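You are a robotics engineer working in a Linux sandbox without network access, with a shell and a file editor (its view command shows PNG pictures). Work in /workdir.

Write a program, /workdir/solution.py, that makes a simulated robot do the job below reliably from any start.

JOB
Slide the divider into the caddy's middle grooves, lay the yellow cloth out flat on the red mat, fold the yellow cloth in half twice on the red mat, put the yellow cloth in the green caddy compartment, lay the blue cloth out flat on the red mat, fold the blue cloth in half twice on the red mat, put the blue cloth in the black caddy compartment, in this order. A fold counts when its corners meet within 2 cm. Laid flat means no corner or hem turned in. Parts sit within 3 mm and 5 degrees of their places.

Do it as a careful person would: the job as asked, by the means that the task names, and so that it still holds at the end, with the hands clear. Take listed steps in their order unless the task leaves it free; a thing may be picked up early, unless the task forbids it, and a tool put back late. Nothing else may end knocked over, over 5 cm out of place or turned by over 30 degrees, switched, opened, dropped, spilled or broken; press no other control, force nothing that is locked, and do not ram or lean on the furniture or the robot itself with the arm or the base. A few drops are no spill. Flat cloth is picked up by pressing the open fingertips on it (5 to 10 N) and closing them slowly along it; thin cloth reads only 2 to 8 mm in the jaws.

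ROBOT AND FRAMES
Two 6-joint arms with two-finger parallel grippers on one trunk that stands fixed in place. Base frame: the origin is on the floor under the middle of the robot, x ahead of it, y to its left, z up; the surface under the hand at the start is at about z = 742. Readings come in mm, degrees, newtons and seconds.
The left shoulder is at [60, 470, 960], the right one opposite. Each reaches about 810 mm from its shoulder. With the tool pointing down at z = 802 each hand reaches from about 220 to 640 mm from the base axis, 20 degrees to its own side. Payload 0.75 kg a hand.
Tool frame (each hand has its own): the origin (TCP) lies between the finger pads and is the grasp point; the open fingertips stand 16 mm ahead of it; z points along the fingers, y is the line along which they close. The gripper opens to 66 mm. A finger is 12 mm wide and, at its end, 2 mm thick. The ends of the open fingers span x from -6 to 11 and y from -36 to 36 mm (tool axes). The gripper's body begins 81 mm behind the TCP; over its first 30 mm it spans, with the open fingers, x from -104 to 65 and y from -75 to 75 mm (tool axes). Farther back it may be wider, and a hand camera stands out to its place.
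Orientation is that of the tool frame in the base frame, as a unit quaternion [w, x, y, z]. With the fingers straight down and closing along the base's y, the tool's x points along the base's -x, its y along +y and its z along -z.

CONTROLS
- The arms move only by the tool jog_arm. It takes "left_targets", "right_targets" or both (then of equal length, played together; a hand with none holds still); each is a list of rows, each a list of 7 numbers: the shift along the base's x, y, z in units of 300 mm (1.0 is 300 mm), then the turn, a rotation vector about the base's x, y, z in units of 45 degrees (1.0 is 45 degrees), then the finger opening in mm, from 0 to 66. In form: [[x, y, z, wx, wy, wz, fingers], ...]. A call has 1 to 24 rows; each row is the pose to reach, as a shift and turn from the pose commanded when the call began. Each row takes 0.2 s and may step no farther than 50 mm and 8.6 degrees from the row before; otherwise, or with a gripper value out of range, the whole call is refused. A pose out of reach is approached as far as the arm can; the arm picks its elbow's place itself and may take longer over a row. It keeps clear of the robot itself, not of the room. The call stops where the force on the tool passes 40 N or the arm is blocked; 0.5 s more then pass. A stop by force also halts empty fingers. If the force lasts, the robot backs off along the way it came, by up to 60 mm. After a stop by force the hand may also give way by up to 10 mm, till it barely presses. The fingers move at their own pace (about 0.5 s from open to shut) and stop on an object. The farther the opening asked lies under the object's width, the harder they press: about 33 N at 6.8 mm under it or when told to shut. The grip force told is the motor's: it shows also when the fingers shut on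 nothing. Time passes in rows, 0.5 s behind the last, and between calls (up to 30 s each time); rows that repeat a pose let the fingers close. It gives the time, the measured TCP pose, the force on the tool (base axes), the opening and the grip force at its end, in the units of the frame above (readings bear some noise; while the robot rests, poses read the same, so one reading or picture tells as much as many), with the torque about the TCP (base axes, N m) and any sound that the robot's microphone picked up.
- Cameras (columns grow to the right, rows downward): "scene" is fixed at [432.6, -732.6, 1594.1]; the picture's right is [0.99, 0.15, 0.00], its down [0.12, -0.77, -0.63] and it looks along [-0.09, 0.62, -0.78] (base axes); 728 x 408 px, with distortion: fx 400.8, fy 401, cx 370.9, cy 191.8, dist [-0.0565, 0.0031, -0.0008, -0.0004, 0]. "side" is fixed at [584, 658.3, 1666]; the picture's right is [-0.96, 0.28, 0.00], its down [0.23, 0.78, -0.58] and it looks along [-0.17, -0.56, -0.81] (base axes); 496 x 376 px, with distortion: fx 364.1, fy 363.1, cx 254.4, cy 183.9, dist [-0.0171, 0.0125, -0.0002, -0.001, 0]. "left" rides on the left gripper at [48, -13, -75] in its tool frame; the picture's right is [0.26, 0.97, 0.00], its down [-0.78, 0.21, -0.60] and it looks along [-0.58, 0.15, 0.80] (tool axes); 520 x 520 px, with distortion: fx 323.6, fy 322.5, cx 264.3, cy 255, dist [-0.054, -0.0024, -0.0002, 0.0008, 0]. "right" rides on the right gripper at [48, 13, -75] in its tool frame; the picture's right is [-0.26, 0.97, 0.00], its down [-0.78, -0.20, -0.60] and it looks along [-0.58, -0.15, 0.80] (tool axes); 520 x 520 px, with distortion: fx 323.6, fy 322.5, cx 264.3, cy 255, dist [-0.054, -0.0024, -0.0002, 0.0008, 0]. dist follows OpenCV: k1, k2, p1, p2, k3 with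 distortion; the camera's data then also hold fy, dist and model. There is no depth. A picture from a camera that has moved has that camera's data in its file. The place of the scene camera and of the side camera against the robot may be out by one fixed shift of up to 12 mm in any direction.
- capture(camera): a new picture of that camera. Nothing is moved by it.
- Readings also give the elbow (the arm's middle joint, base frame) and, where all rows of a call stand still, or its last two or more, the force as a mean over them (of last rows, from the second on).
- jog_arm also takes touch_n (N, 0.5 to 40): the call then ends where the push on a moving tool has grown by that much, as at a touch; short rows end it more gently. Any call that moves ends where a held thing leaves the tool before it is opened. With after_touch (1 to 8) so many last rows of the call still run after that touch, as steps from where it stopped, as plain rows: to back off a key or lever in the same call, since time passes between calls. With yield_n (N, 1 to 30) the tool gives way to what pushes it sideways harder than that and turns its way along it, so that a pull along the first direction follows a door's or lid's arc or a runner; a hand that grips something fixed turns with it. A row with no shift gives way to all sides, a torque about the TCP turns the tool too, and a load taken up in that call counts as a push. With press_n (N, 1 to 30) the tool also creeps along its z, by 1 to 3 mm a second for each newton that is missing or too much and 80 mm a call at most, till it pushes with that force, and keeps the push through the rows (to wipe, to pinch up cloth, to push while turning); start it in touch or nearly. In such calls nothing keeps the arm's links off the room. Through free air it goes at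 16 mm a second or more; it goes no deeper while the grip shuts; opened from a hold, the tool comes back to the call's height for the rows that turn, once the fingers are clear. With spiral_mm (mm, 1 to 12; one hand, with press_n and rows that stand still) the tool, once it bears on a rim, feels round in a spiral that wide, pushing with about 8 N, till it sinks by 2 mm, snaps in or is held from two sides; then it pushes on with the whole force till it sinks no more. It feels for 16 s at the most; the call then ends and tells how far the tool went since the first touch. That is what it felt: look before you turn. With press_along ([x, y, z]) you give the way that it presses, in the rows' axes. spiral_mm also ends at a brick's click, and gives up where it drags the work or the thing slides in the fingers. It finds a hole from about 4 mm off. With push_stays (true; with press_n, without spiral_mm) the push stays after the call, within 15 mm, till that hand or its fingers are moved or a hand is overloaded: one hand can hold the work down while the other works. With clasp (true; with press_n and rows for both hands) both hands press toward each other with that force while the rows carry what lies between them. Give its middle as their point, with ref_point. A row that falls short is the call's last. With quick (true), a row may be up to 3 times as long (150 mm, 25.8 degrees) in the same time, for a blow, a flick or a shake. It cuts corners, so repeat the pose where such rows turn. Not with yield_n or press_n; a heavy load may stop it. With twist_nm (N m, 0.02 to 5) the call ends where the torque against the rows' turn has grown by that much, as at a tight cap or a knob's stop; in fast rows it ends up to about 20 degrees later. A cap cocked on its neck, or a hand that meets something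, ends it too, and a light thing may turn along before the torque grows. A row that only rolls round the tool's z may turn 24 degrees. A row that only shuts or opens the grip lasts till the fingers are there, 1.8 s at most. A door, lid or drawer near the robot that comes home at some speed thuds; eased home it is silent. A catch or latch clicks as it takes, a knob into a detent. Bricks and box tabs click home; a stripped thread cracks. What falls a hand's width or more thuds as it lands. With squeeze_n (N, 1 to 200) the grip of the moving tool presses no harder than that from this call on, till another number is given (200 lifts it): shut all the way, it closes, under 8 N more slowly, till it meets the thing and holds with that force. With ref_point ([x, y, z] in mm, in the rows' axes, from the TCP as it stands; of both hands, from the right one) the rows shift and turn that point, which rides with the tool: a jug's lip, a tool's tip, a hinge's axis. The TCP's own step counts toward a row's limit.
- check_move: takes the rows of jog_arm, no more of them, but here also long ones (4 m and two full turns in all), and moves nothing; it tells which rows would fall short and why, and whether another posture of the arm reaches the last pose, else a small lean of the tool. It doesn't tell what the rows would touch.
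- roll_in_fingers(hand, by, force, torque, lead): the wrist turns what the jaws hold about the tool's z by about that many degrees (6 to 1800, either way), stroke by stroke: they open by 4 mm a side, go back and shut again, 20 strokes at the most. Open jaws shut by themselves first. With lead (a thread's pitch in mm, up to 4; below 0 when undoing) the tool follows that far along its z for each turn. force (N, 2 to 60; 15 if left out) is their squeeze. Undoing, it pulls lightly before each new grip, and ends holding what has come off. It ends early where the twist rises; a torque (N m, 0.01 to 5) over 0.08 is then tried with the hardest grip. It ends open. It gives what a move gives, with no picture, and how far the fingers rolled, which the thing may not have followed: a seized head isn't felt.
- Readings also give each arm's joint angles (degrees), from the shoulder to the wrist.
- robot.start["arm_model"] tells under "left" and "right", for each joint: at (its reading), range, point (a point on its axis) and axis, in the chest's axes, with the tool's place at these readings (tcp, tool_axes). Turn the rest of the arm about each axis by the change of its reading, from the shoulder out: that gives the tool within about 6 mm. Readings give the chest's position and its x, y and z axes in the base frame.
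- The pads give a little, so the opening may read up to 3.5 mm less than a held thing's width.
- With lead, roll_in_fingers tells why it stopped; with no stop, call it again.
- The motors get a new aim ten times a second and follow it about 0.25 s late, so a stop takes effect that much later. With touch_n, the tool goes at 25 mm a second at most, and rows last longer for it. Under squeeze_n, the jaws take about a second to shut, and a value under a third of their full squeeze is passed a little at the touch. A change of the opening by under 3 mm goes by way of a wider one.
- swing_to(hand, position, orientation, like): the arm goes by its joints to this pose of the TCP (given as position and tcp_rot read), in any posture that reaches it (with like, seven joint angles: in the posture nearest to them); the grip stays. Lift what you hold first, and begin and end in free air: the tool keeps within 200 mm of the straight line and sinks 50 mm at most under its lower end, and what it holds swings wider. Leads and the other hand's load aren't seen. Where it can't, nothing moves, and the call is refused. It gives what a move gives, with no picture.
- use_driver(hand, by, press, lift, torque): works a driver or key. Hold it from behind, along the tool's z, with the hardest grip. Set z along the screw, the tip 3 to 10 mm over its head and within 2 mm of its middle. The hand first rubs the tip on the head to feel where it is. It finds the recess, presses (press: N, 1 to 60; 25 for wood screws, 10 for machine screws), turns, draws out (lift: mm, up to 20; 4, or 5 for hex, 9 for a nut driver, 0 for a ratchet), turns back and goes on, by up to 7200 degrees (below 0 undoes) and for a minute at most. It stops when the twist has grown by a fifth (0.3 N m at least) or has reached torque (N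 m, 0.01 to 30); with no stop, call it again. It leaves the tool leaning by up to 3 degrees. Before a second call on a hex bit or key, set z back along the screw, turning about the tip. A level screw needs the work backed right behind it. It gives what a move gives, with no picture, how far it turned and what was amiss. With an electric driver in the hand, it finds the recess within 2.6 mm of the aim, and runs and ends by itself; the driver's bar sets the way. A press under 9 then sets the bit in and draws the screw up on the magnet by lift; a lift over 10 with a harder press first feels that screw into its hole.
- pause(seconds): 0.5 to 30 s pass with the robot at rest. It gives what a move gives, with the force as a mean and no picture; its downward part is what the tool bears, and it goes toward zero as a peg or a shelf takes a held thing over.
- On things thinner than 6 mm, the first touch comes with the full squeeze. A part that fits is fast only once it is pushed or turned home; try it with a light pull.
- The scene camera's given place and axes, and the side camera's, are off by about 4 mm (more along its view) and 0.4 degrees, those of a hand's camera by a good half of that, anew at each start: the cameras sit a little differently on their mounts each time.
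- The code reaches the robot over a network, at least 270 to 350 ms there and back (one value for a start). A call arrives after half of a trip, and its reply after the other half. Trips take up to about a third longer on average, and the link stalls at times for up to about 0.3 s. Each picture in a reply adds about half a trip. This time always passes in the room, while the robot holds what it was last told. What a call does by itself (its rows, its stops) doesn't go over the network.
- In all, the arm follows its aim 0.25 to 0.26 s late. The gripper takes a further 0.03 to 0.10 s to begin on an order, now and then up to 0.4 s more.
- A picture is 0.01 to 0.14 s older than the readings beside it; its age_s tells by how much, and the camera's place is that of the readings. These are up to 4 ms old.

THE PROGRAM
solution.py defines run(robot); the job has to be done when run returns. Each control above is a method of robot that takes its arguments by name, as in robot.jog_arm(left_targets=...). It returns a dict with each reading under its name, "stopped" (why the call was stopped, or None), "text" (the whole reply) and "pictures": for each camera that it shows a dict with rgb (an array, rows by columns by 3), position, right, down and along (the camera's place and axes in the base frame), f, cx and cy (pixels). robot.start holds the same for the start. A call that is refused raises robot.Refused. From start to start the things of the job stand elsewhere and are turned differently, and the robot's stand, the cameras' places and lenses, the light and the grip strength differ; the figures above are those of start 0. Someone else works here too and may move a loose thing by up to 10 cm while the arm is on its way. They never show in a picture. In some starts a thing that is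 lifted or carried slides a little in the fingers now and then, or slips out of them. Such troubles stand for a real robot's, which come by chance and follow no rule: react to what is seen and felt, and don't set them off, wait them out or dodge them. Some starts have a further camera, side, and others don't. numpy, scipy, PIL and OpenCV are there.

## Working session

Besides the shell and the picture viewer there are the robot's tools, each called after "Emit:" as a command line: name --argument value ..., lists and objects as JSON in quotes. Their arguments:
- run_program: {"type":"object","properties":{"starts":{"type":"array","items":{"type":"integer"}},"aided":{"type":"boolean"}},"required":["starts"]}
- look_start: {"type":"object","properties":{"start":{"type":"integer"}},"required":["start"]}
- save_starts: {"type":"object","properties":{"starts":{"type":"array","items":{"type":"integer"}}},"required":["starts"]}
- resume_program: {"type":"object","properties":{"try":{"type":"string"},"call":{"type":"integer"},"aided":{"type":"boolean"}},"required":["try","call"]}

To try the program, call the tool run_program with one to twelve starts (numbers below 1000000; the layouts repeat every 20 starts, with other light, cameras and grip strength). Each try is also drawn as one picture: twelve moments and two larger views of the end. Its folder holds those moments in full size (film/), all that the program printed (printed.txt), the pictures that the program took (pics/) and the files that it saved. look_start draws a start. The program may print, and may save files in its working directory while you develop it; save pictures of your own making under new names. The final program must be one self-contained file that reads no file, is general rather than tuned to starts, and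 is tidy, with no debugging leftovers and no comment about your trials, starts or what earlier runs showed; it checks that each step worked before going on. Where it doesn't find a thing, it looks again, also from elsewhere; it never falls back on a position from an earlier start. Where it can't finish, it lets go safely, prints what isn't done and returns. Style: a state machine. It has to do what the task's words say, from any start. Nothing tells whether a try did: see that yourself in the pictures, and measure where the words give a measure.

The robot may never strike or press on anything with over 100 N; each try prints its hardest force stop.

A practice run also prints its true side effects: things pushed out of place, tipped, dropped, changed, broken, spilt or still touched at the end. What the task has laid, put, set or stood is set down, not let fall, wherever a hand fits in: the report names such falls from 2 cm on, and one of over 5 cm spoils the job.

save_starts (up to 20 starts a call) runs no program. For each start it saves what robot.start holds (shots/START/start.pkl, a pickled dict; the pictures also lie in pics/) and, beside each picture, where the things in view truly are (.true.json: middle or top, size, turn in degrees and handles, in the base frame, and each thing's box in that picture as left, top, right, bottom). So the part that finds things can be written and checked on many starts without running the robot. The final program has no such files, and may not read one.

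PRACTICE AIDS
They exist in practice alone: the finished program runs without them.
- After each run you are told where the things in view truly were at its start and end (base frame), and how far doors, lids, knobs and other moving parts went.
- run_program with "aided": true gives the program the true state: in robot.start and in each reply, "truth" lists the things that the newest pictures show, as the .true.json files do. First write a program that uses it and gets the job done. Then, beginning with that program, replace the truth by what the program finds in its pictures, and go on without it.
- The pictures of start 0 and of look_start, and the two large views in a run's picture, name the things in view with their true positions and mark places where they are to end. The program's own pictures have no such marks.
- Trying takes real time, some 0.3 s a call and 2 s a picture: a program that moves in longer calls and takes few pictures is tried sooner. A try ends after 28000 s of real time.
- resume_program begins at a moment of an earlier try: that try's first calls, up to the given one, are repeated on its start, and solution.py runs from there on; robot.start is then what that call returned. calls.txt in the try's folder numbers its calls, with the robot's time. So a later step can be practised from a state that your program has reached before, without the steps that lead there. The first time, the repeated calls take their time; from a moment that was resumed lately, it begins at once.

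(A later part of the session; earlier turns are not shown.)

Emit:
run_program --starts '[182,191,192,193,194,195,196,197]' --aided true

```text
start 182: the program ran to its end; ended at 22 s after 19 calls; force stops 0; side effects: none; picture: runs/027_start182/film.png
truly, at the start (base frame, mm): divider middle [328.0, -243.0, 770.0], turned 5.0 degrees; yellow cloth middle [319.0, 320.0, 761.0]; red mat top [400.0, 0.0, 742.0], turned -90.0 degrees; green caddy compartment top [297.0, -405.0, 747.0], turned -90.0 degrees; blue cloth middle [538.0, 335.0, 757.0]; black caddy compartment top [513.0, -405.0, 747.0], turned -90.0 degrees; slotted rest middle [328.0, -243.0, 749.0], turned 5.0 degrees; wooden caddy middle [405.0, -405.0, 761.0], turned -90.0 degrees
truly, at the end (base frame, mm): divider middle [328.0, -243.0, 770.0], turned 5.0 degrees; yellow cloth middle [319.0, 320.0, 761.0]; red mat top [400.0, 0.0, 742.0], turned -90.0 degrees; green caddy compartment top [297.0, -405.0, 747.0], turned -90.0 degrees; blue cloth middle [538.0, 335.0, 757.0]; black caddy compartment top [513.0, -405.0, 747.0], turned -90.0 degrees; slotted rest middle [328.0, -243.0, 749.0], turned 5.0 degrees; wooden caddy middle [405.0, -405.0, 761.0], turned -90.0 degrees
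Traceback (most recent call last):
  File "solution.py", line 2061, in run
    (globals().get('experiment') or _run)(robot)
    ~~~~~~~~~~~~~~~~~~~~~~~~~~~~~~~~~~~~~^^^^^^^
  File "solution.py", line 2077, in experiment
    whole.set_divider(); return
    ~~~~~~~~~~~~~~~~~^^
  File "solution.py", line 2038, in wrapped
    STATE[0] = '%s:%s%d' % (getattr(self, 'colour', 'd')[0], name, self.visits[name])
                                                                   ~~~~~~~~~~~^^^^^^
KeyError: 'set_divider'

start 191: the program ran to its end; ended at 22 s after 19 calls; force stops 0; side effects: none; picture: runs/027_start191/film.png
truly, at the start (base frame, mm): divider middle [333.0, -190.0, 770.0], turned 1.0 degrees; yellow cloth middle [369.0, 370.0, 761.0]; red mat top [450.0, 50.0, 742.0], turned -90.0 degrees; green caddy compartment top [347.0, -355.0, 747.0], turned -90.0 degrees; blue cloth middle [588.0, 385.0, 757.0]; black caddy compartment top [563.0, -355.0, 747.0], turned -90.0 degrees; slotted rest middle [333.0, -190.0, 749.0], turned 1.0 degrees
truly, at the end (base frame, mm): divider middle [333.0, -190.0, 770.0], turned 1.0 degrees; yellow cloth middle [369.0, 370.0, 761.0]; red mat top [450.0, 50.0, 742.0], turned -90.0 degrees; green caddy compartment top [347.0, -355.0, 747.0], turned -90.0 degrees; blue cloth middle [588.0, 385.0, 757.0]; black caddy compartment top [563.0, -355.0, 747.0], turned -90.0 degrees; slotted rest middle [333.0, -190.0, 749.0], turned 1.0 degrees; wooden caddy middle [455.0, -355.0, 761.0], turned -90.0 degrees
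Traceback (most recent call last):
  File "solution.py", line 2061, in run
    (globals().get('experiment') or _run)(robot)
    ~~~~~~~~~~~~~~~~~~~~~~~~~~~~~~~~~~~~~^^^^^^^
  File "solution.py", line 2077, in experiment
    whole.set_divider(); return
    ~~~~~~~~~~~~~~~~~^^
  File "solution.py", line 2038, in wrapped
    STATE[0] = '%s:%s%d' % (getattr(self, 'colour', 'd')[0], name, self.visits[name])
                                                                   ~~~~~~~~~~~^^^^^^
KeyError: 'set_divider'

start 192: the program ran to its end; ended at 259 s after 133 calls; force stops 2, the hardest at 40 N; side effects: none; picture: runs/027_start192/film.png
truly, at the start (base frame, mm): divider middle [296.0, -251.0, 770.0], turned 8.0 degrees; yellow cloth middle [319.0, 320.0, 761.0]; red mat top [400.0, 0.0, 742.0], turned -90.0 degrees; green caddy compartment top [297.0, -405.0, 747.0], turned -90.0 degrees; blue cloth middle [538.0, 335.0, 757.0]; black caddy compartment top [513.0, -405.0, 747.0], turned -90.0 degrees; slotted rest middle [296.0, -251.0, 749.0], turned 8.0 degrees; wooden caddy middle [405.0, -405.0, 761.0], turned -90.0 degrees
truly, at the end (base frame, mm): divider middle [296.0, -251.0, 770.0], turned 8.0 degrees; yellow cloth middle [345.0, 301.0, 753.0]; red mat top [400.0, 0.0, 742.0], turned -90.0 degrees; green caddy compartment top [297.0, -405.0, 747.0], turned -90.0 degrees; blue cloth middle [538.0, 335.0, 757.0]; black caddy compartment top [513.0, -405.0, 747.0], turned -90.0 degrees; slotted rest middle [296.0, -251.0, 749.0], turned 8.0 degrees; wooden caddy middle [405.0, -405.0, 761.0], turned -90.0 degrees

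start 193: the program ran to its end; ended at 269 s after 133 calls; force stops 0; side effects: none; picture: runs/027_start193/film.png
truly, at the start (base frame, mm): divider middle [336.0, -243.0, 770.0], turned 5.0 degrees; yellow cloth middle [369.0, 320.0, 761.0]; red mat top [450.0, 0.0, 742.0], turned -90.0 degrees; green caddy compartment top [347.0, -405.0, 747.0], turned -90.0 degrees; blue cloth middle [588.0, 335.0, 757.0]; black caddy compartment top [563.0, -405.0, 747.0], turned -90.0 degrees; slotted rest middle [336.0, -243.0, 749.0], turned 5.0 degrees; wooden caddy middle [455.0, -405.0, 761.0], turned -90.0 degrees
truly, at the end (base frame, mm): divider middle [336.0, -243.0, 770.0], turned 5.0 degrees; yellow cloth middle [380.0, 283.0, 753.0]; red mat top [450.0, 0.0, 742.0], turned -90.0 degrees; green caddy compartment top [347.0, -405.0, 747.0], turned -90.0 degrees; blue cloth middle [588.0, 335.0, 757.0]; black caddy compartment top [563.0, -405.0, 747.0], turned -90.0 degrees; slotted rest middle [336.0, -243.0, 749.0], turned 5.0 degrees; wooden caddy middle [455.0, -405.0, 761.0], turned -90.0 degrees

start 194: the program ran to its end; ended at 255 s after 133 calls; force stops 1, the hardest at 40 N; side effects: none; picture: runs/027_start194/film.png
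truly, at the start (base frame, mm): divider middle [423.0, -242.0, 770.0], turned -3.0 degrees; yellow cloth middle [319.0, 320.0, 761.0]; red mat top [400.0, 0.0, 742.0], turned -90.0 degrees; green caddy compartment top [297.0, -405.0, 747.0], turned -90.0 degrees; blue cloth middle [538.0, 335.0, 757.0]; black caddy compartment top [513.0, -405.0, 747.0], turned -90.0 degrees; slotted rest middle [423.0, -242.0, 749.0], turned -3.0 degrees; wooden caddy middle [405.0, -405.0, 761.0], turned -90.0 degrees
truly, at the end (base frame, mm): divider middle [423.0, -242.0, 770.0], turned -3.0 degrees; yellow cloth middle [341.0, 311.0, 755.0]; red mat top [400.0, 0.0, 742.0], turned -90.0 degrees; green caddy compartment top [297.0, -405.0, 747.0], turned -90.0 degrees; blue cloth middle [538.0, 336.0, 757.0]; black caddy compartment top [513.0, -405.0, 747.0], turned -90.0 degrees; slotted rest middle [423.0, -242.0, 749.0], turned -3.0 degrees; wooden caddy middle [405.0, -405.0, 761.0], turned -90.0 degrees

start 195: the program ran to its end; ended at 264 s after 133 calls; force stops 2, the hardest at 40 N; side effects: none; picture: runs/027_start195/film.png
truly, at the start (base frame, mm): divider middle [369.0, -237.0, 770.0], turned 0.0 degrees; yellow cloth middle [319.0, 320.0, 761.0]; red mat top [400.0, 0.0, 742.0], turned -90.0 degrees; green caddy compartment top [297.0, -405.0, 747.0], turned -90.0 degrees; blue cloth middle [538.0, 335.0, 757.0]; black caddy compartment top [513.0, -405.0, 747.0], turned -90.0 degrees; slotted rest middle [369.0, -237.0, 749.0], turned 0.0 degrees; wooden caddy middle [405.0, -405.0, 761.0], turned -90.0 degrees
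truly, at the end (base frame, mm): divider middle [369.0, -237.0, 770.0], turned 0.0 degrees; yellow cloth middle [338.0, 310.0, 756.0]; red mat top [400.0, 0.0, 742.0], turned -90.0 degrees; green caddy compartment top [297.0, -405.0, 747.0], turned -90.0 degrees; blue cloth middle [538.0, 335.0, 757.0]; black caddy compartment top [513.0, -405.0, 747.0], turned -90.0 degrees; slotted rest middle [369.0, -237.0, 749.0], turned 0.0 degrees; wooden caddy middle [405.0, -405.0, 761.0], turned -90.0 degrees

start 196: the program ran to its end; ended at 258 s after 133 calls; force stops 1, the hardest at 40 N; side effects: none; picture: runs/027_start196/film.png
truly, at the start (base frame, mm): divider middle [321.0, -254.0, 770.0], turned 9.0 degrees; yellow cloth middle [319.0, 320.0, 761.0]; red mat top [400.0, 0.0, 742.0], turned -90.0 degrees; green caddy compartment top [297.0, -405.0, 747.0], turned -90.0 degrees; blue cloth middle [538.0, 335.0, 757.0]; black caddy compartment top [513.0, -405.0, 747.0], turned -90.0 degrees; slotted rest middle [321.0, -254.0, 749.0], turned 9.0 degrees
truly, at the end (base frame, mm): divider middle [321.0, -254.0, 770.0], turned 9.0 degrees; yellow cloth middle [341.0, 307.0, 755.0]; red mat top [400.0, 0.0, 742.0], turned -90.0 degrees; green caddy compartment top [297.0, -405.0, 747.0], turned -90.0 degrees; blue cloth middle [538.0, 336.0, 757.0]; black caddy compartment top [513.0, -405.0, 747.0], turned -90.0 degrees; slotted rest middle [321.0, -254.0, 749.0], turned 9.0 degrees; wooden caddy middle [405.0, -405.0, 761.0], turned -90.0 degrees

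start 197: the program ran to its end; ended at 254 s after 133 calls; force stops 1, the hardest at 40 N; side effects: none; picture: runs/027_start197/film.png
truly, at the start (base frame, mm): divider middle [344.0, -245.0, 770.0], turned -1.0 degrees; yellow cloth middle [319.0, 320.0, 761.0]; red mat top [400.0, 0.0, 742.0], turned -90.0 degrees; green caddy compartment top [297.0, -405.0, 747.0], turned -90.0 degrees; blue cloth middle [538.0, 335.0, 757.0]; black caddy compartment top [513.0, -405.0, 747.0], turned -90.0 degrees; slotted rest middle [344.0, -245.0, 749.0], turned -1.0 degrees; wooden caddy middle [405.0, -405.0, 761.0], turned -90.0 degrees
truly, at the end (base frame, mm): divider middle [344.0, -245.0, 770.0], turned -1.0 degrees; yellow cloth middle [348.0, 299.0, 752.0]; red mat top [400.0, 0.0, 742.0], turned -90.0 degrees; green caddy compartment top [297.0, -405.0, 747.0], turned -90.0 degrees; blue cloth middle [538.0, 335.0, 757.0]; black caddy compartment top [513.0, -405.0, 747.0], turned -90.0 degrees; slotted rest middle [344.0, -245.0, 749.0], turned -1.0 degrees; wooden caddy middle [405.0, -405.0, 761.0], turned -90.0 degrees
```

```bash
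cd /workdir && grep -h -E "stopped|force" runs/027_start19[2-7]/trace.txt | cut -c1-250 | head -8; python3 - <<'E'
import numpy as np, collections
np.set_printoptions(precision=1,suppress=True,linewidth=200)
D=collections.defaultdict(list)
for k in range(192,198):
    for l in open('/workdir/runs/027_start%d/trace.txt'%k):
        if l.startswith('LAND'):
            w=l.split(); spot,var,h=int(w[1]),int(w[2]),w[3]
            if spot==1 and h=='left': continue
            D[(var,h,spot)].append(np.array(w[4:],float))
for key in sorted(D):
    a=np.array(D[key]); print(key,'land',a.mean(0)[:3],'±',a.std(0)[:3],' press',a.mean(0)[3:5],'±',a.std(0)[3:5],' shut',a.mean(0)[6:8],'±',a.std(0)[6:8])
E
```

```text
#25 d:find_mat1 _run_code t=34.4 n9 stopped in row 8 (right hand): the force on the tool passed its limit at 40 N (t  | l tip[430.5 174.8 742. ] aim[429.8 174.9 741.7] yaw-90 lean[0. 0.] F[ 2. -2.  3.] o0.1 g18 | r tip[ 431.7 -124.8  743. ] aim[ 430.
#128 d:find_mat1 _run_code t=249.6 n9 stopped in row 9 (right hand): the force on the tool passed its limit at 40 N (t  | l tip[422.7  81.4 741.6] aim[431.6  82.8 741.7] yaw-90 lean[ 0. -0.] F[-3.  2. -0.] o0.0 g20 | r tip[ 559.7 -125.5  746. ] aim[ 
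#25 d:find_mat1 _run_code t=32.4 n9 stopped in row 8 (left hand): the force on the tool passed its limit at 40 N (th  | l tip[432.6 174.  741.3] aim[431.4 174.5 741.4] yaw-90 lean[ 0. -0.] F[ 3. -3.  3.] o0.1 g0 | r tip[ 427.3 -123.3  742.7] aim[ 430
#101 d:find_mat1 _run_code t=198.8 n9 stopped in row 8 (left hand): the force on the tool passed its limit at 40 N (th  | l tip[428.7  82.3 741.9] aim[430.4  83.9 741.7] yaw-90 lean[ 0. -0.] F[ 1. -2.  2.] o0.0 g0 | r tip[ 558.7 -123.   743.7] aim[ 5
#115 d:find_mat1 _run_code t=226.3 n9 stopped in row 8 (left hand): the force on the tool passed its limit at 40 N (th  | l tip[431.1  82.3 742.1] aim[429.7  85.1 741.7] yaw-90 lean[ 0. -0.] F[ 2. -1.  2.] o0.0 g0 | r tip[ 560.8 -124.5  743.9] aim[ 5
#95 d:find_mat1 _run_code t=180.7 n9 stopped in row 8 (right hand): the force on the tool passed its limit at 40 N (t  | l tip[429.  241.1 740.6] aim[426.5 242.  740.5] yaw-90 lean[ 1. -1.] F[ 1. -1.  2.] o2.0 g20 | r tip[425.6 -58.4 742.8] aim[427.1
#109 d:find_mat1 _run_code t=206.4 n9 stopped in row 8 (left hand): the force on the tool passed its limit at 40 N (th  | l tip[424.3  84.9 741.3] aim[429.5  86.3 741.6] yaw-90 lean[-0.  0.] F[ 1. -0.  1.] o0.0 g0 | r tip[ 556.5 -122.3  744.5] aim[ 5
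(0, 'left', 0) land [ 0.2 -0.  -0.1] ± [0.7 0.6 0.4]  press [0.3 0. ] ± [0.8 0.7]  shut [-0.1 -1. ] ± [2.1 1.7]
(0, 'left', 2) land [ 0.5 -1.1  1.3] ± [1.3 0.3 2.9]  press [ 0.7 -0.9] ± [1.1 0.5]  shut [ 0.  -3.2] ± [1.1 1.6]
(0, 'right', 0) land [-0.1 -0.1  0.3] ± [0.5 0.7 0.5]  press [-0.1  0.2] ± [0.6 0.6]  shut [-0.6 -1.8] ± [1.3 1.8]
(0, 'right', 1) land [-0.7  0.5 -0.3] ± [0.7 0.5 0.8]  press [0.4 0.8] ± [1.1 0.5]  shut [ 0.2 -4.2] ± [1.2 2.6]
(0, 'right', 2) land [1.9 0.8 3.2] ± [1.1 1.  1.3]  press [2.3 1. ] ± [1.4 0.9]  shut [ 1.1 -1.7] ± [1.2 1.5]
(1, 'left', 0) land [-0.9 -0.3 -0.8] ± [1.  0.6 0.8]  press [-0.6 -0.1] ± [0.8 0.6]  shut [-1.8 -2.2] ± [1.  0.7]
(1, 'left', 2) land [ 0.5 -0.2  0.5] ± [1.1 0.9 1. ]  press [ 0.7 -0.1] ± [1.2 0.9]  shut [-1.1 -3.4] ± [1.5 1.6]
(1, 'right', 0) land [0.4 0.5 0.1] ± [0.4 0.6 0.3]  press [0.6 0.7] ± [0.3 0.6]  shut [-0.1 -1.2] ± [1.  1.4]
(1, 'right', 1) land [0.8 0.3 2.9] ± [1.9 0.3 3.5]  press [0.3 0.2] ± [1.2 0.7]  shut [-1.3 -3.2] ± [1.  3.5]
(1, 'right', 2) land [1.8 0.3 1.8] ± [1.  0.7 1.7]  press [1.6 0.5] ± [0.5 0.8]  shut [-0.9 -2.9] ± [0.8 1.6]
(2, 'left', 0) land [-3.5  1.  -0.6] ± [1.9 0.9 0.4]  press [-2.9  1.2] ± [2.2 0.8]  shut [-0.2  0.6] ± [0.9 2.4]
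(2, 'left', 2) land [-1.3 -0.4 -0.4] ± [0.8 0.9 0.5]  press [-0.3  0.1] ± [0.8 0.9]  shut [ 1.  -1.8] ± [1.2 2.1]
(2, 'right', 0) land [-2.7  1.2 -0. ] ± [1.8 1.1 0.2]  press [-1.9  1.4] ± [2.3 1.1]  shut [0.8 0.2] ± [0.7 3.4]
(2, 'right', 1) land [-1.2  0.6 -0. ] ± [0.8 1.1 0.5]  press [0.1 0.9] ± [1.  1.2]  shut [ 1.9 -1.5] ± [1.5 2. ]
(2, 'right', 2) land [0.1 0.3 0.2] ± [0.7 0.9 0.9]  press [1.7 0.8] ± [0.8 0.9]  shut [ 2.1 -1.1] ± [1.1 0.8]
(3, 'left', 0) land [-0.2 -0.3  0.1] ± [1.  0.6 0.4]  press [-0.1 -0.1] ± [0.9 0.6]  shut [-0.5 -1.8] ± [0.8 1.7]
(3, 'left', 2) land [-0.3 -0.1 -0.6] ± [0.9 0.8 0.4]  press [-0.1  0.2] ± [0.9 0.8]  shut [-0.4 -0.8] ± [1.3 1.6]
(3, 'right', 0) land [-0.5  0.2  0.4] ± [1.1 0.6 0.6]  press [-0.3  0.3] ± [1.2 0.6]  shut [-0.7 -0.7] ± [1.  1.4]
(3, 'right', 1) land [ 1.7 -0.2  3.5] ± [1.5 0.9 3.6]  press [ 1.4 -0.2] ± [1.3 0.8]  shut [ 0.3 -3.3] ± [0.9 2.8]
(3, 'right', 2) land [0.6 0.4 1.1] ± [1.1 0.7 1.1]  press [0.4 0.6] ± [0.8 0.9]  shut [ 1.1 -0.2] ± [1.  1.4]
(4, 'left', 0) land [ 0.  -0.2  0. ] ± [0.5 0.5 0.2]  press [ 0.3 -0. ] ± [0.5 0.5]  shut [-0.8 -1.8] ± [1.1 1.6]
(4, 'left', 2) land [ 2.1 -0.6  6.5] ± [0.9 0.6 1.6]  press [ 2.9 -0.6] ± [1.  0.7]  shut [-1.7 -7.8] ± [1.7 2.5]
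(4, 'right', 0) land [0.1 0.3 1.5] ± [0.9 0.8 2.3]  press [-0.1  0.3] ± [0.9 0.8]  shut [-0.6 -1.3] ± [0.9 0.7]
(4, 'right', 1) land [-0.4 -0.2  0.7] ± [0.5 0.7 1.2]  press [ 0.4 -0.2] ± [0.4 0.7]  shut [-1.2 -5.5] ± [1.2 2.6]
(4, 'right', 2) land [-0.1  0.3  1.1] ± [1.8 0.5 1.5]  press [0.8 0.6] ± [1.7 0.5]  shut [-0.5 -2.1] ± [0.7 1.8]
(5, 'left', 0) land [-5.   0.1  0.7] ± [1.3 1.  1.3]  press [-4.9  0.6] ± [1.4 1.2]  shut [-5.5  0.1] ± [2.  1.5]
(5, 'left', 2) land [-4.5  1.3  0.5] ± [0.7 0.4 1. ]  press [-4.3  1.7] ± [0.7 0.4]  shut [-4.5  0.6] ± [1.4 1.6]
(5, 'right', 0) land [-3.9  0.6  1. ] ± [1.2 0.6 0.6]  press [-3.7  0.9] ± [1.3 0.6]  shut [-4.7 -0.4] ± [1.  1.1]
(5, 'right', 1) land [-5.1  0.6  0.7] ± [1.4 0.4 0.9]  press [-5.1  1. ] ± [1.5 0.3]  shut [-4.9  0.5] ± [1.3 2. ]
(5, 'right', 2) land [-3.7  0.1  1.3] ± [1.6 1.  1.3]  press [-3.2  0.6] ± [1.5 1. ]  shut [-3.   0.3] ± [1.5 1. ]
```

```bash
cd /workdir; wc -l src/*.py dev/hook.py dev/e21.py dev/e22.py; cat src/e1_handling.py
```

```text
    83 src/a_geometry.py
   228 src/b_view.py
   337 src/c_arm.py
   165 src/d1_cloth_sight.py
   135 src/d2_wood_sight.py
   223 src/e1_handling.py
    20 src/e2_machine.py
   202 src/e3_divider_job.py
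   521 src/f_cloth_job.py
    59 src/g_job.py
    92 dev/hook.py
    50 dev/e21.py
    31 dev/e22.py
  2146 total


# ---------------------------------------------------------------- pinching and laying cloth

CLOTH = 296.0
PINCH = 48.0
DOWN = [0, 0, -1]


def pinch_at(rig, hand, xy, closing, opening, turn_by=0.0, z=MAT_Z):
    """The pose for a pinch there that leaves the wrist room to turn by so much, or None."""
    arm = rig.arms[hand]
    liked = arm.radial(xy) - np.clip(turn_by / 2, -70, 70)
    off = wrap(heading(closing) + 90 - liked, 180)
    for yaw in (liked + off, liked + off - math.copysign(180, off)):
        pose = arm.leaning(at(xy, z + 1), yaw, level=True, grip=opening)
        if pose and arm.within_turn(xy, yaw) == yaw and (
                not rig.holds(OTHER[hand]) or rig.clearance({hand: pose}) > 5):
            return pose
    return None


def tilted(pose, way, degrees):
    """The pose with the fingertip on that side lower than the other."""
    closing = unit(pose.matrix[:2, 1])
    return pose.but(lean=pose.lean - degrees * closing * np.sign(closing @ way)).with_tip_at(pose.tip)


def edge_pinch(rig, hand, edge, inward, bite, tilt, turn_by=0.0):
    """A pinch with one fingertip on the mat, which takes all the layers at an edge, or None."""
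    opening = bite + 13
    pose = pinch_at(rig, hand, edge + inward * (bite - opening / 2), inward, opening, turn_by)
    return pose and tilted(pose, -inward, tilt)


def corner_pinch(rig, hand, corner, closing, opening, turn_by, depth=12.0):
    """A pinch so deep inside a corner, along a hem or the diagonal, as near to a direction as the arm can do it."""
    angle = math.radians(np.clip(corner.angle, 20, 170))
    choices = [(corner.tip + corner.inward * depth * min(1 / math.sin(angle / 2), 2.0), corner.inward)]
    for k, hem in enumerate(corner.edges):
        inside = left_of(hem) * (1 - 2 * k)
        choices.append((corner.tip + depth * inside + hem * (depth + np.clip(depth / math.tan(angle), 0, 18)), hem))
    poses = (pinch_at(rig, hand, outer + way * opening / 2, way, opening, turn_by)
             for outer, way in sorted(choices, key=lambda choice: -abs(choice[1] @ closing)))
    return next((pose for pose in poses if pose is not None), None)


def viewing(pose):
    """The pose drawn back so that its camera sees the place of the pinch."""
    return pose.but(by=pose.matrix @ [25, 0, -115])


def apart(rig, poses, free=HANDS):
    """Two hands' poses, the free ones leaning about their level fingertips until the grippers are clear of each other."""
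    for lean in range(0, 32, 2):
        leaning = dict(poses)
        for hand in free:
            pose, way = poses[hand], toward(poses[hand].yaw)
            way = way * np.sign(way @ (poses[OTHER[hand]].tip - pose.tip)[:2])
            leaning[hand] = pose.but(lean=pose.lean + lean * way).with_tip_at(pose.tip)
        if rig.clearance(leaning) > 18:
            break
    return leaning


def line_pinch(rig, hand, spot, inward, camera_inside=False):
    """A pinch across a line at one of its ends, or None."""
    arm, tip = rig.arms[hand], at(spot, MAT_Z + 1)
    pose = Pose(tip, heading(inward) + 180 * camera_inside, grip=PINCH).with_tip_at(tip)
    lean = arm.least_lean(arm.read_of(pose), inward, 38)
    if lean is None:
        return None
    return pose.but(lean=(lean + min(lean, 2)) * inward).with_tip_at(tip + at(inward, 0.3) * min(lean, 5))


def touch_down(rig, poses):
    """Set the fingertips on the cloth, making up for the arm's lag on the last stretch."""
    if rig.move({hand: pose.but(by=22 * UP) for hand, pose in poses.items()}, step=36):
        return False
    misses = {hand: (pose.tip - rig.pose(hand).tip) * [1, 1, 0] for hand, pose in poses.items()}
    if max(map(length, misses.values())) > 16:
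        return False
    for share in (0.7, 0.3, 0):
        if rig.move({hand: pose.but(by=UP + share * misses[hand]) for hand, pose in poses.items()}, step=12):
            return False
        poses = {hand: pose for hand, pose in poses.items() if rig.pose(hand).tip[2] > pose.tip[2] + 7}
        if not poses:
            break
    return True


def pressed_lag(rig, hand, shift):
    """By how much pressing fingertips stay behind in a shift: only the turn of the whole arm lags."""
    sideways = toward(rig.arms[hand].radial(rig.pose(hand).position) + 90)
    return 14 * sideways * np.clip(sideways @ shift / 6, -1, 1)


def sweep(rig, spots, shifts):
    """Press the shut fingertips on the cloth and slide them, which takes its top layer along."""
    poses = {}
    for hand, spot in spots.items():
        outermost = max(spot, spot + shifts[hand], key=lambda xy: length(xy - rig.arms[hand].shoulder[:2]))
        pose = rig.arms[hand].leaning(at(outermost, MAT_Z + 1), -SIDE[hand] * 60, grip=3.0)
        if pose is None:
            return
        poses[hand] = pose.with_tip_at(at(spot, MAT_Z + 1))
    if rig.move({hand: pose.but(by=70 * UP) for hand, pose in poses.items()}) or not touch_down(rig, poses):
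        return
    count = max(math.ceil(max(map(length, shifts.values())) / 9), 4)
    steps = [(0, 0)] * 3 + [(k / count, min(k / 2, 1)) for k in range(1, count + 1)] + [(1, 1), (1, 0.3)]
    rig.jog({hand: [rig.read(hand).but(by=at(share * shift + lead * pressed_lag(rig, hand, shift), 0)) for share, lead in steps]
             for hand, shift in shifts.items()}, press_n=4, press_along=DOWN)
    rig.move({hand: rig.pose(hand).but(by=70 * UP) for hand in poses})


V = dict(bare=16, inset=-1.5, crease=3, span=8, push=5, shift=0, travel=220)


def press_flat(rig, hand, spots, across):
    """Press the shut fingertips on some spots in turn, which takes a curl out of the cloth."""
    poses = [pinch_at(rig, hand, spot, across, 3.0) for spot in spots]
    if None in poses or rig.move({hand: poses[0].but(by=70 * UP)}):
        return
    for pose in poses:
        if touch_down(rig, {hand: pose}):
            rig.jog({hand: [rig.read(hand)] * 10}, press_n=8, press_along=DOWN)
    rig.move({hand: rig.pose(hand).but(by=70 * UP)})


def press_exactly(rig, poses, press, within):
    """Press the fingertips on the cloth, and set them down anew until they are near enough to their places."""
    aims = dict(poses)
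    for _ in range(4):
        if not touch_down(rig, aims):
            return False
        rig.jog({hand: [rig.read(hand)] * 6 for hand in aims}, press_n=press, press_along=DOWN)
        misses = {hand: (poses[hand].tip - rig.pose(hand).tip) * [1, 1, 0] for hand in aims}
        aims = {hand: aim.but(by=0.7 * misses[hand]) for hand, aim in aims.items() if length(misses[hand]) > within}
        if not aims:
            break
    return True


def pinch(rig, poses, shifts=None, press=7, within=None):
    """Press the open fingertips on the cloth and close them, shifting meanwhile. Gives whether all hold it."""
    if not (press_exactly(rig, poses, press, within) if within else touch_down(rig, poses)):
        return False
    rows = {}
    for hand, pose in poses.items():
        shift = (shifts or {}).get(hand, np.zeros(2))
        lag = pressed_lag(rig, hand, shift)
        rows[hand] = [rig.read(hand).but(grip=pose.grip * (1 - share), by=at(share * shift + min(3 * share, 1) * lag, 0))
                      for share in np.r_[np.zeros(4 if within else 6), np.arange(1, 7) / 6, 1, 1]]
    rig.jog(rows, press_n=press, press_along=DOWN, squeeze_n=40)
    if any(rig.opening(hand) > 7 for hand in poses):
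        rig.jog({hand: [rig.read(hand)] * 2 for hand in poses}, press_n=7, press_along=DOWN)
    for _ in range(2):
        slack = [hand for hand in poses if rig.opening(hand) > (5 if rig.squeeze(hand) > 15 else 0.6)]
        if slack:
            rig.jog({hand: [rig.read(hand).but(grip=grip) for grip in (rig.opening(hand) + 1.5, 0, 0)] for hand in slack})
    return all(map(rig.holds, poses))


def unpinch(rig, shifts, opening):
    """Open the fingers while they press and slide, which draws the pinched ridge flat, and lift them."""
    shares = (0, 0, 0.2, 0.4, 0.6, 0.8, 1, 1)
    rig.jog({hand: [rig.read(hand).but(grip=opening * share, by=at(shift * share, 0)) for share in shares]
             for hand, shift in shifts.items()}, press_n=6, press_along=DOWN)
    rig.move({hand: rig.pose(hand).but(by=50 * UP) for hand in shifts})


def lay(rig, end, chord, span, hang, travel, tilt=0.0, tilt_out=0.0):
    """Let the cloth hang between both hands, and lay it down by drawing it along to an end.

    The line from the right hand to the left turns to the heading chord. A travel above zero goes
    to the left of that line. The hem lands on a gentle slope, so that it trails. Gives whether
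    both hands still hold.
    """
    now = {hand: rig.pose(hand) for hand in HANDS}
    line = (now["left"].tip - now["right"].tip)[:2]
    middle = now["right"].tip[:2] + line / 2
    turn_by = wrap(chord - heading(line))
    path = travel * toward(chord + 90)
    start = end - path

    def poses(spot, height, turned, gap, tilted):
        pair = {}
        for hand, arm in rig.arms.items():
            tip = at(spot + SIDE[hand] * toward(heading(line) + turned * turn_by) * gap / 2, MAT_Z + height)
            back = tilted * tilt * unit(path) * (1 if path @ toward(arm.radial(tip)) < 0 else tilt_out)
            pair[hand] = Pose(tip, arm.within_turn(tip, now[hand].yaw + turned * turn_by), -back, 0).with_tip_at(tip)
        return apart(rig, pair)

    rise = [(middle, 100, 0.1, np.clip(length(line), span - 25, span) - 6, 0), ((middle + start) / 2, hang + 60, 0.7, span - 8, 0),
            (start, hang + 35, 1, span - 6, 0)]
    landed = 1 - (hang - 50) / abs(travel)
    fall = [(start + share * path, height, 1, span - 4, share) for share, height in ((landed, hang - 40), (1, 11))]
    for stations, step, rest in ((rise, 40, 2), (fall, 20 + hang / 18, 0)):
        pairs = [poses(*station) for station in stations]
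        stopped = rig.move({hand: [pair[hand] for pair in pairs] for hand in HANDS}, step, rest)
        if stopped or not all(map(rig.holds, HANDS)):
            return False
    return True


def shake(rig, hand):
    """Shake the folds out of a hanging cloth."""
    now = rig.read(hand)
    rig.jog({hand: [now.but(by=height * UP) for height in (80, 80, -40, 80, 80, -40, 80, 80, -40, 80, 0, 0)]}, quick=True)


def let_go(rig, hands, opening, z=MAT_Z + 4, away=(0.0, 0.0)):
    """Bring the fingertips down to a height, open them, and draw them out of the cloth."""
    ways = {}
    for hand in hands:
        now = rig.pose(hand)
        upright = now.but(lean=(0, 0)) if now.tip[2] > z + 60 and rig.clearance({}) > 90 else now
        down = upright.with_tip_at(at(now.tip, min(z, now.tip[2])))
        opened = down.but(grip=opening)
        ways[hand] = [down, opened, opened, opened.but(by=at(away, 0) - 20 * down.matrix[:, 2]),
                      opened.but(by=at(away, 30) - 45 * down.matrix[:, 2])]
    if ways and rig.move(ways, step=36):
        rig.jog({hand: [rig.read(hand).but(grip=opening, by=height * UP) for height in (0, 0, 0, 25, 50)] for hand in hands})
```

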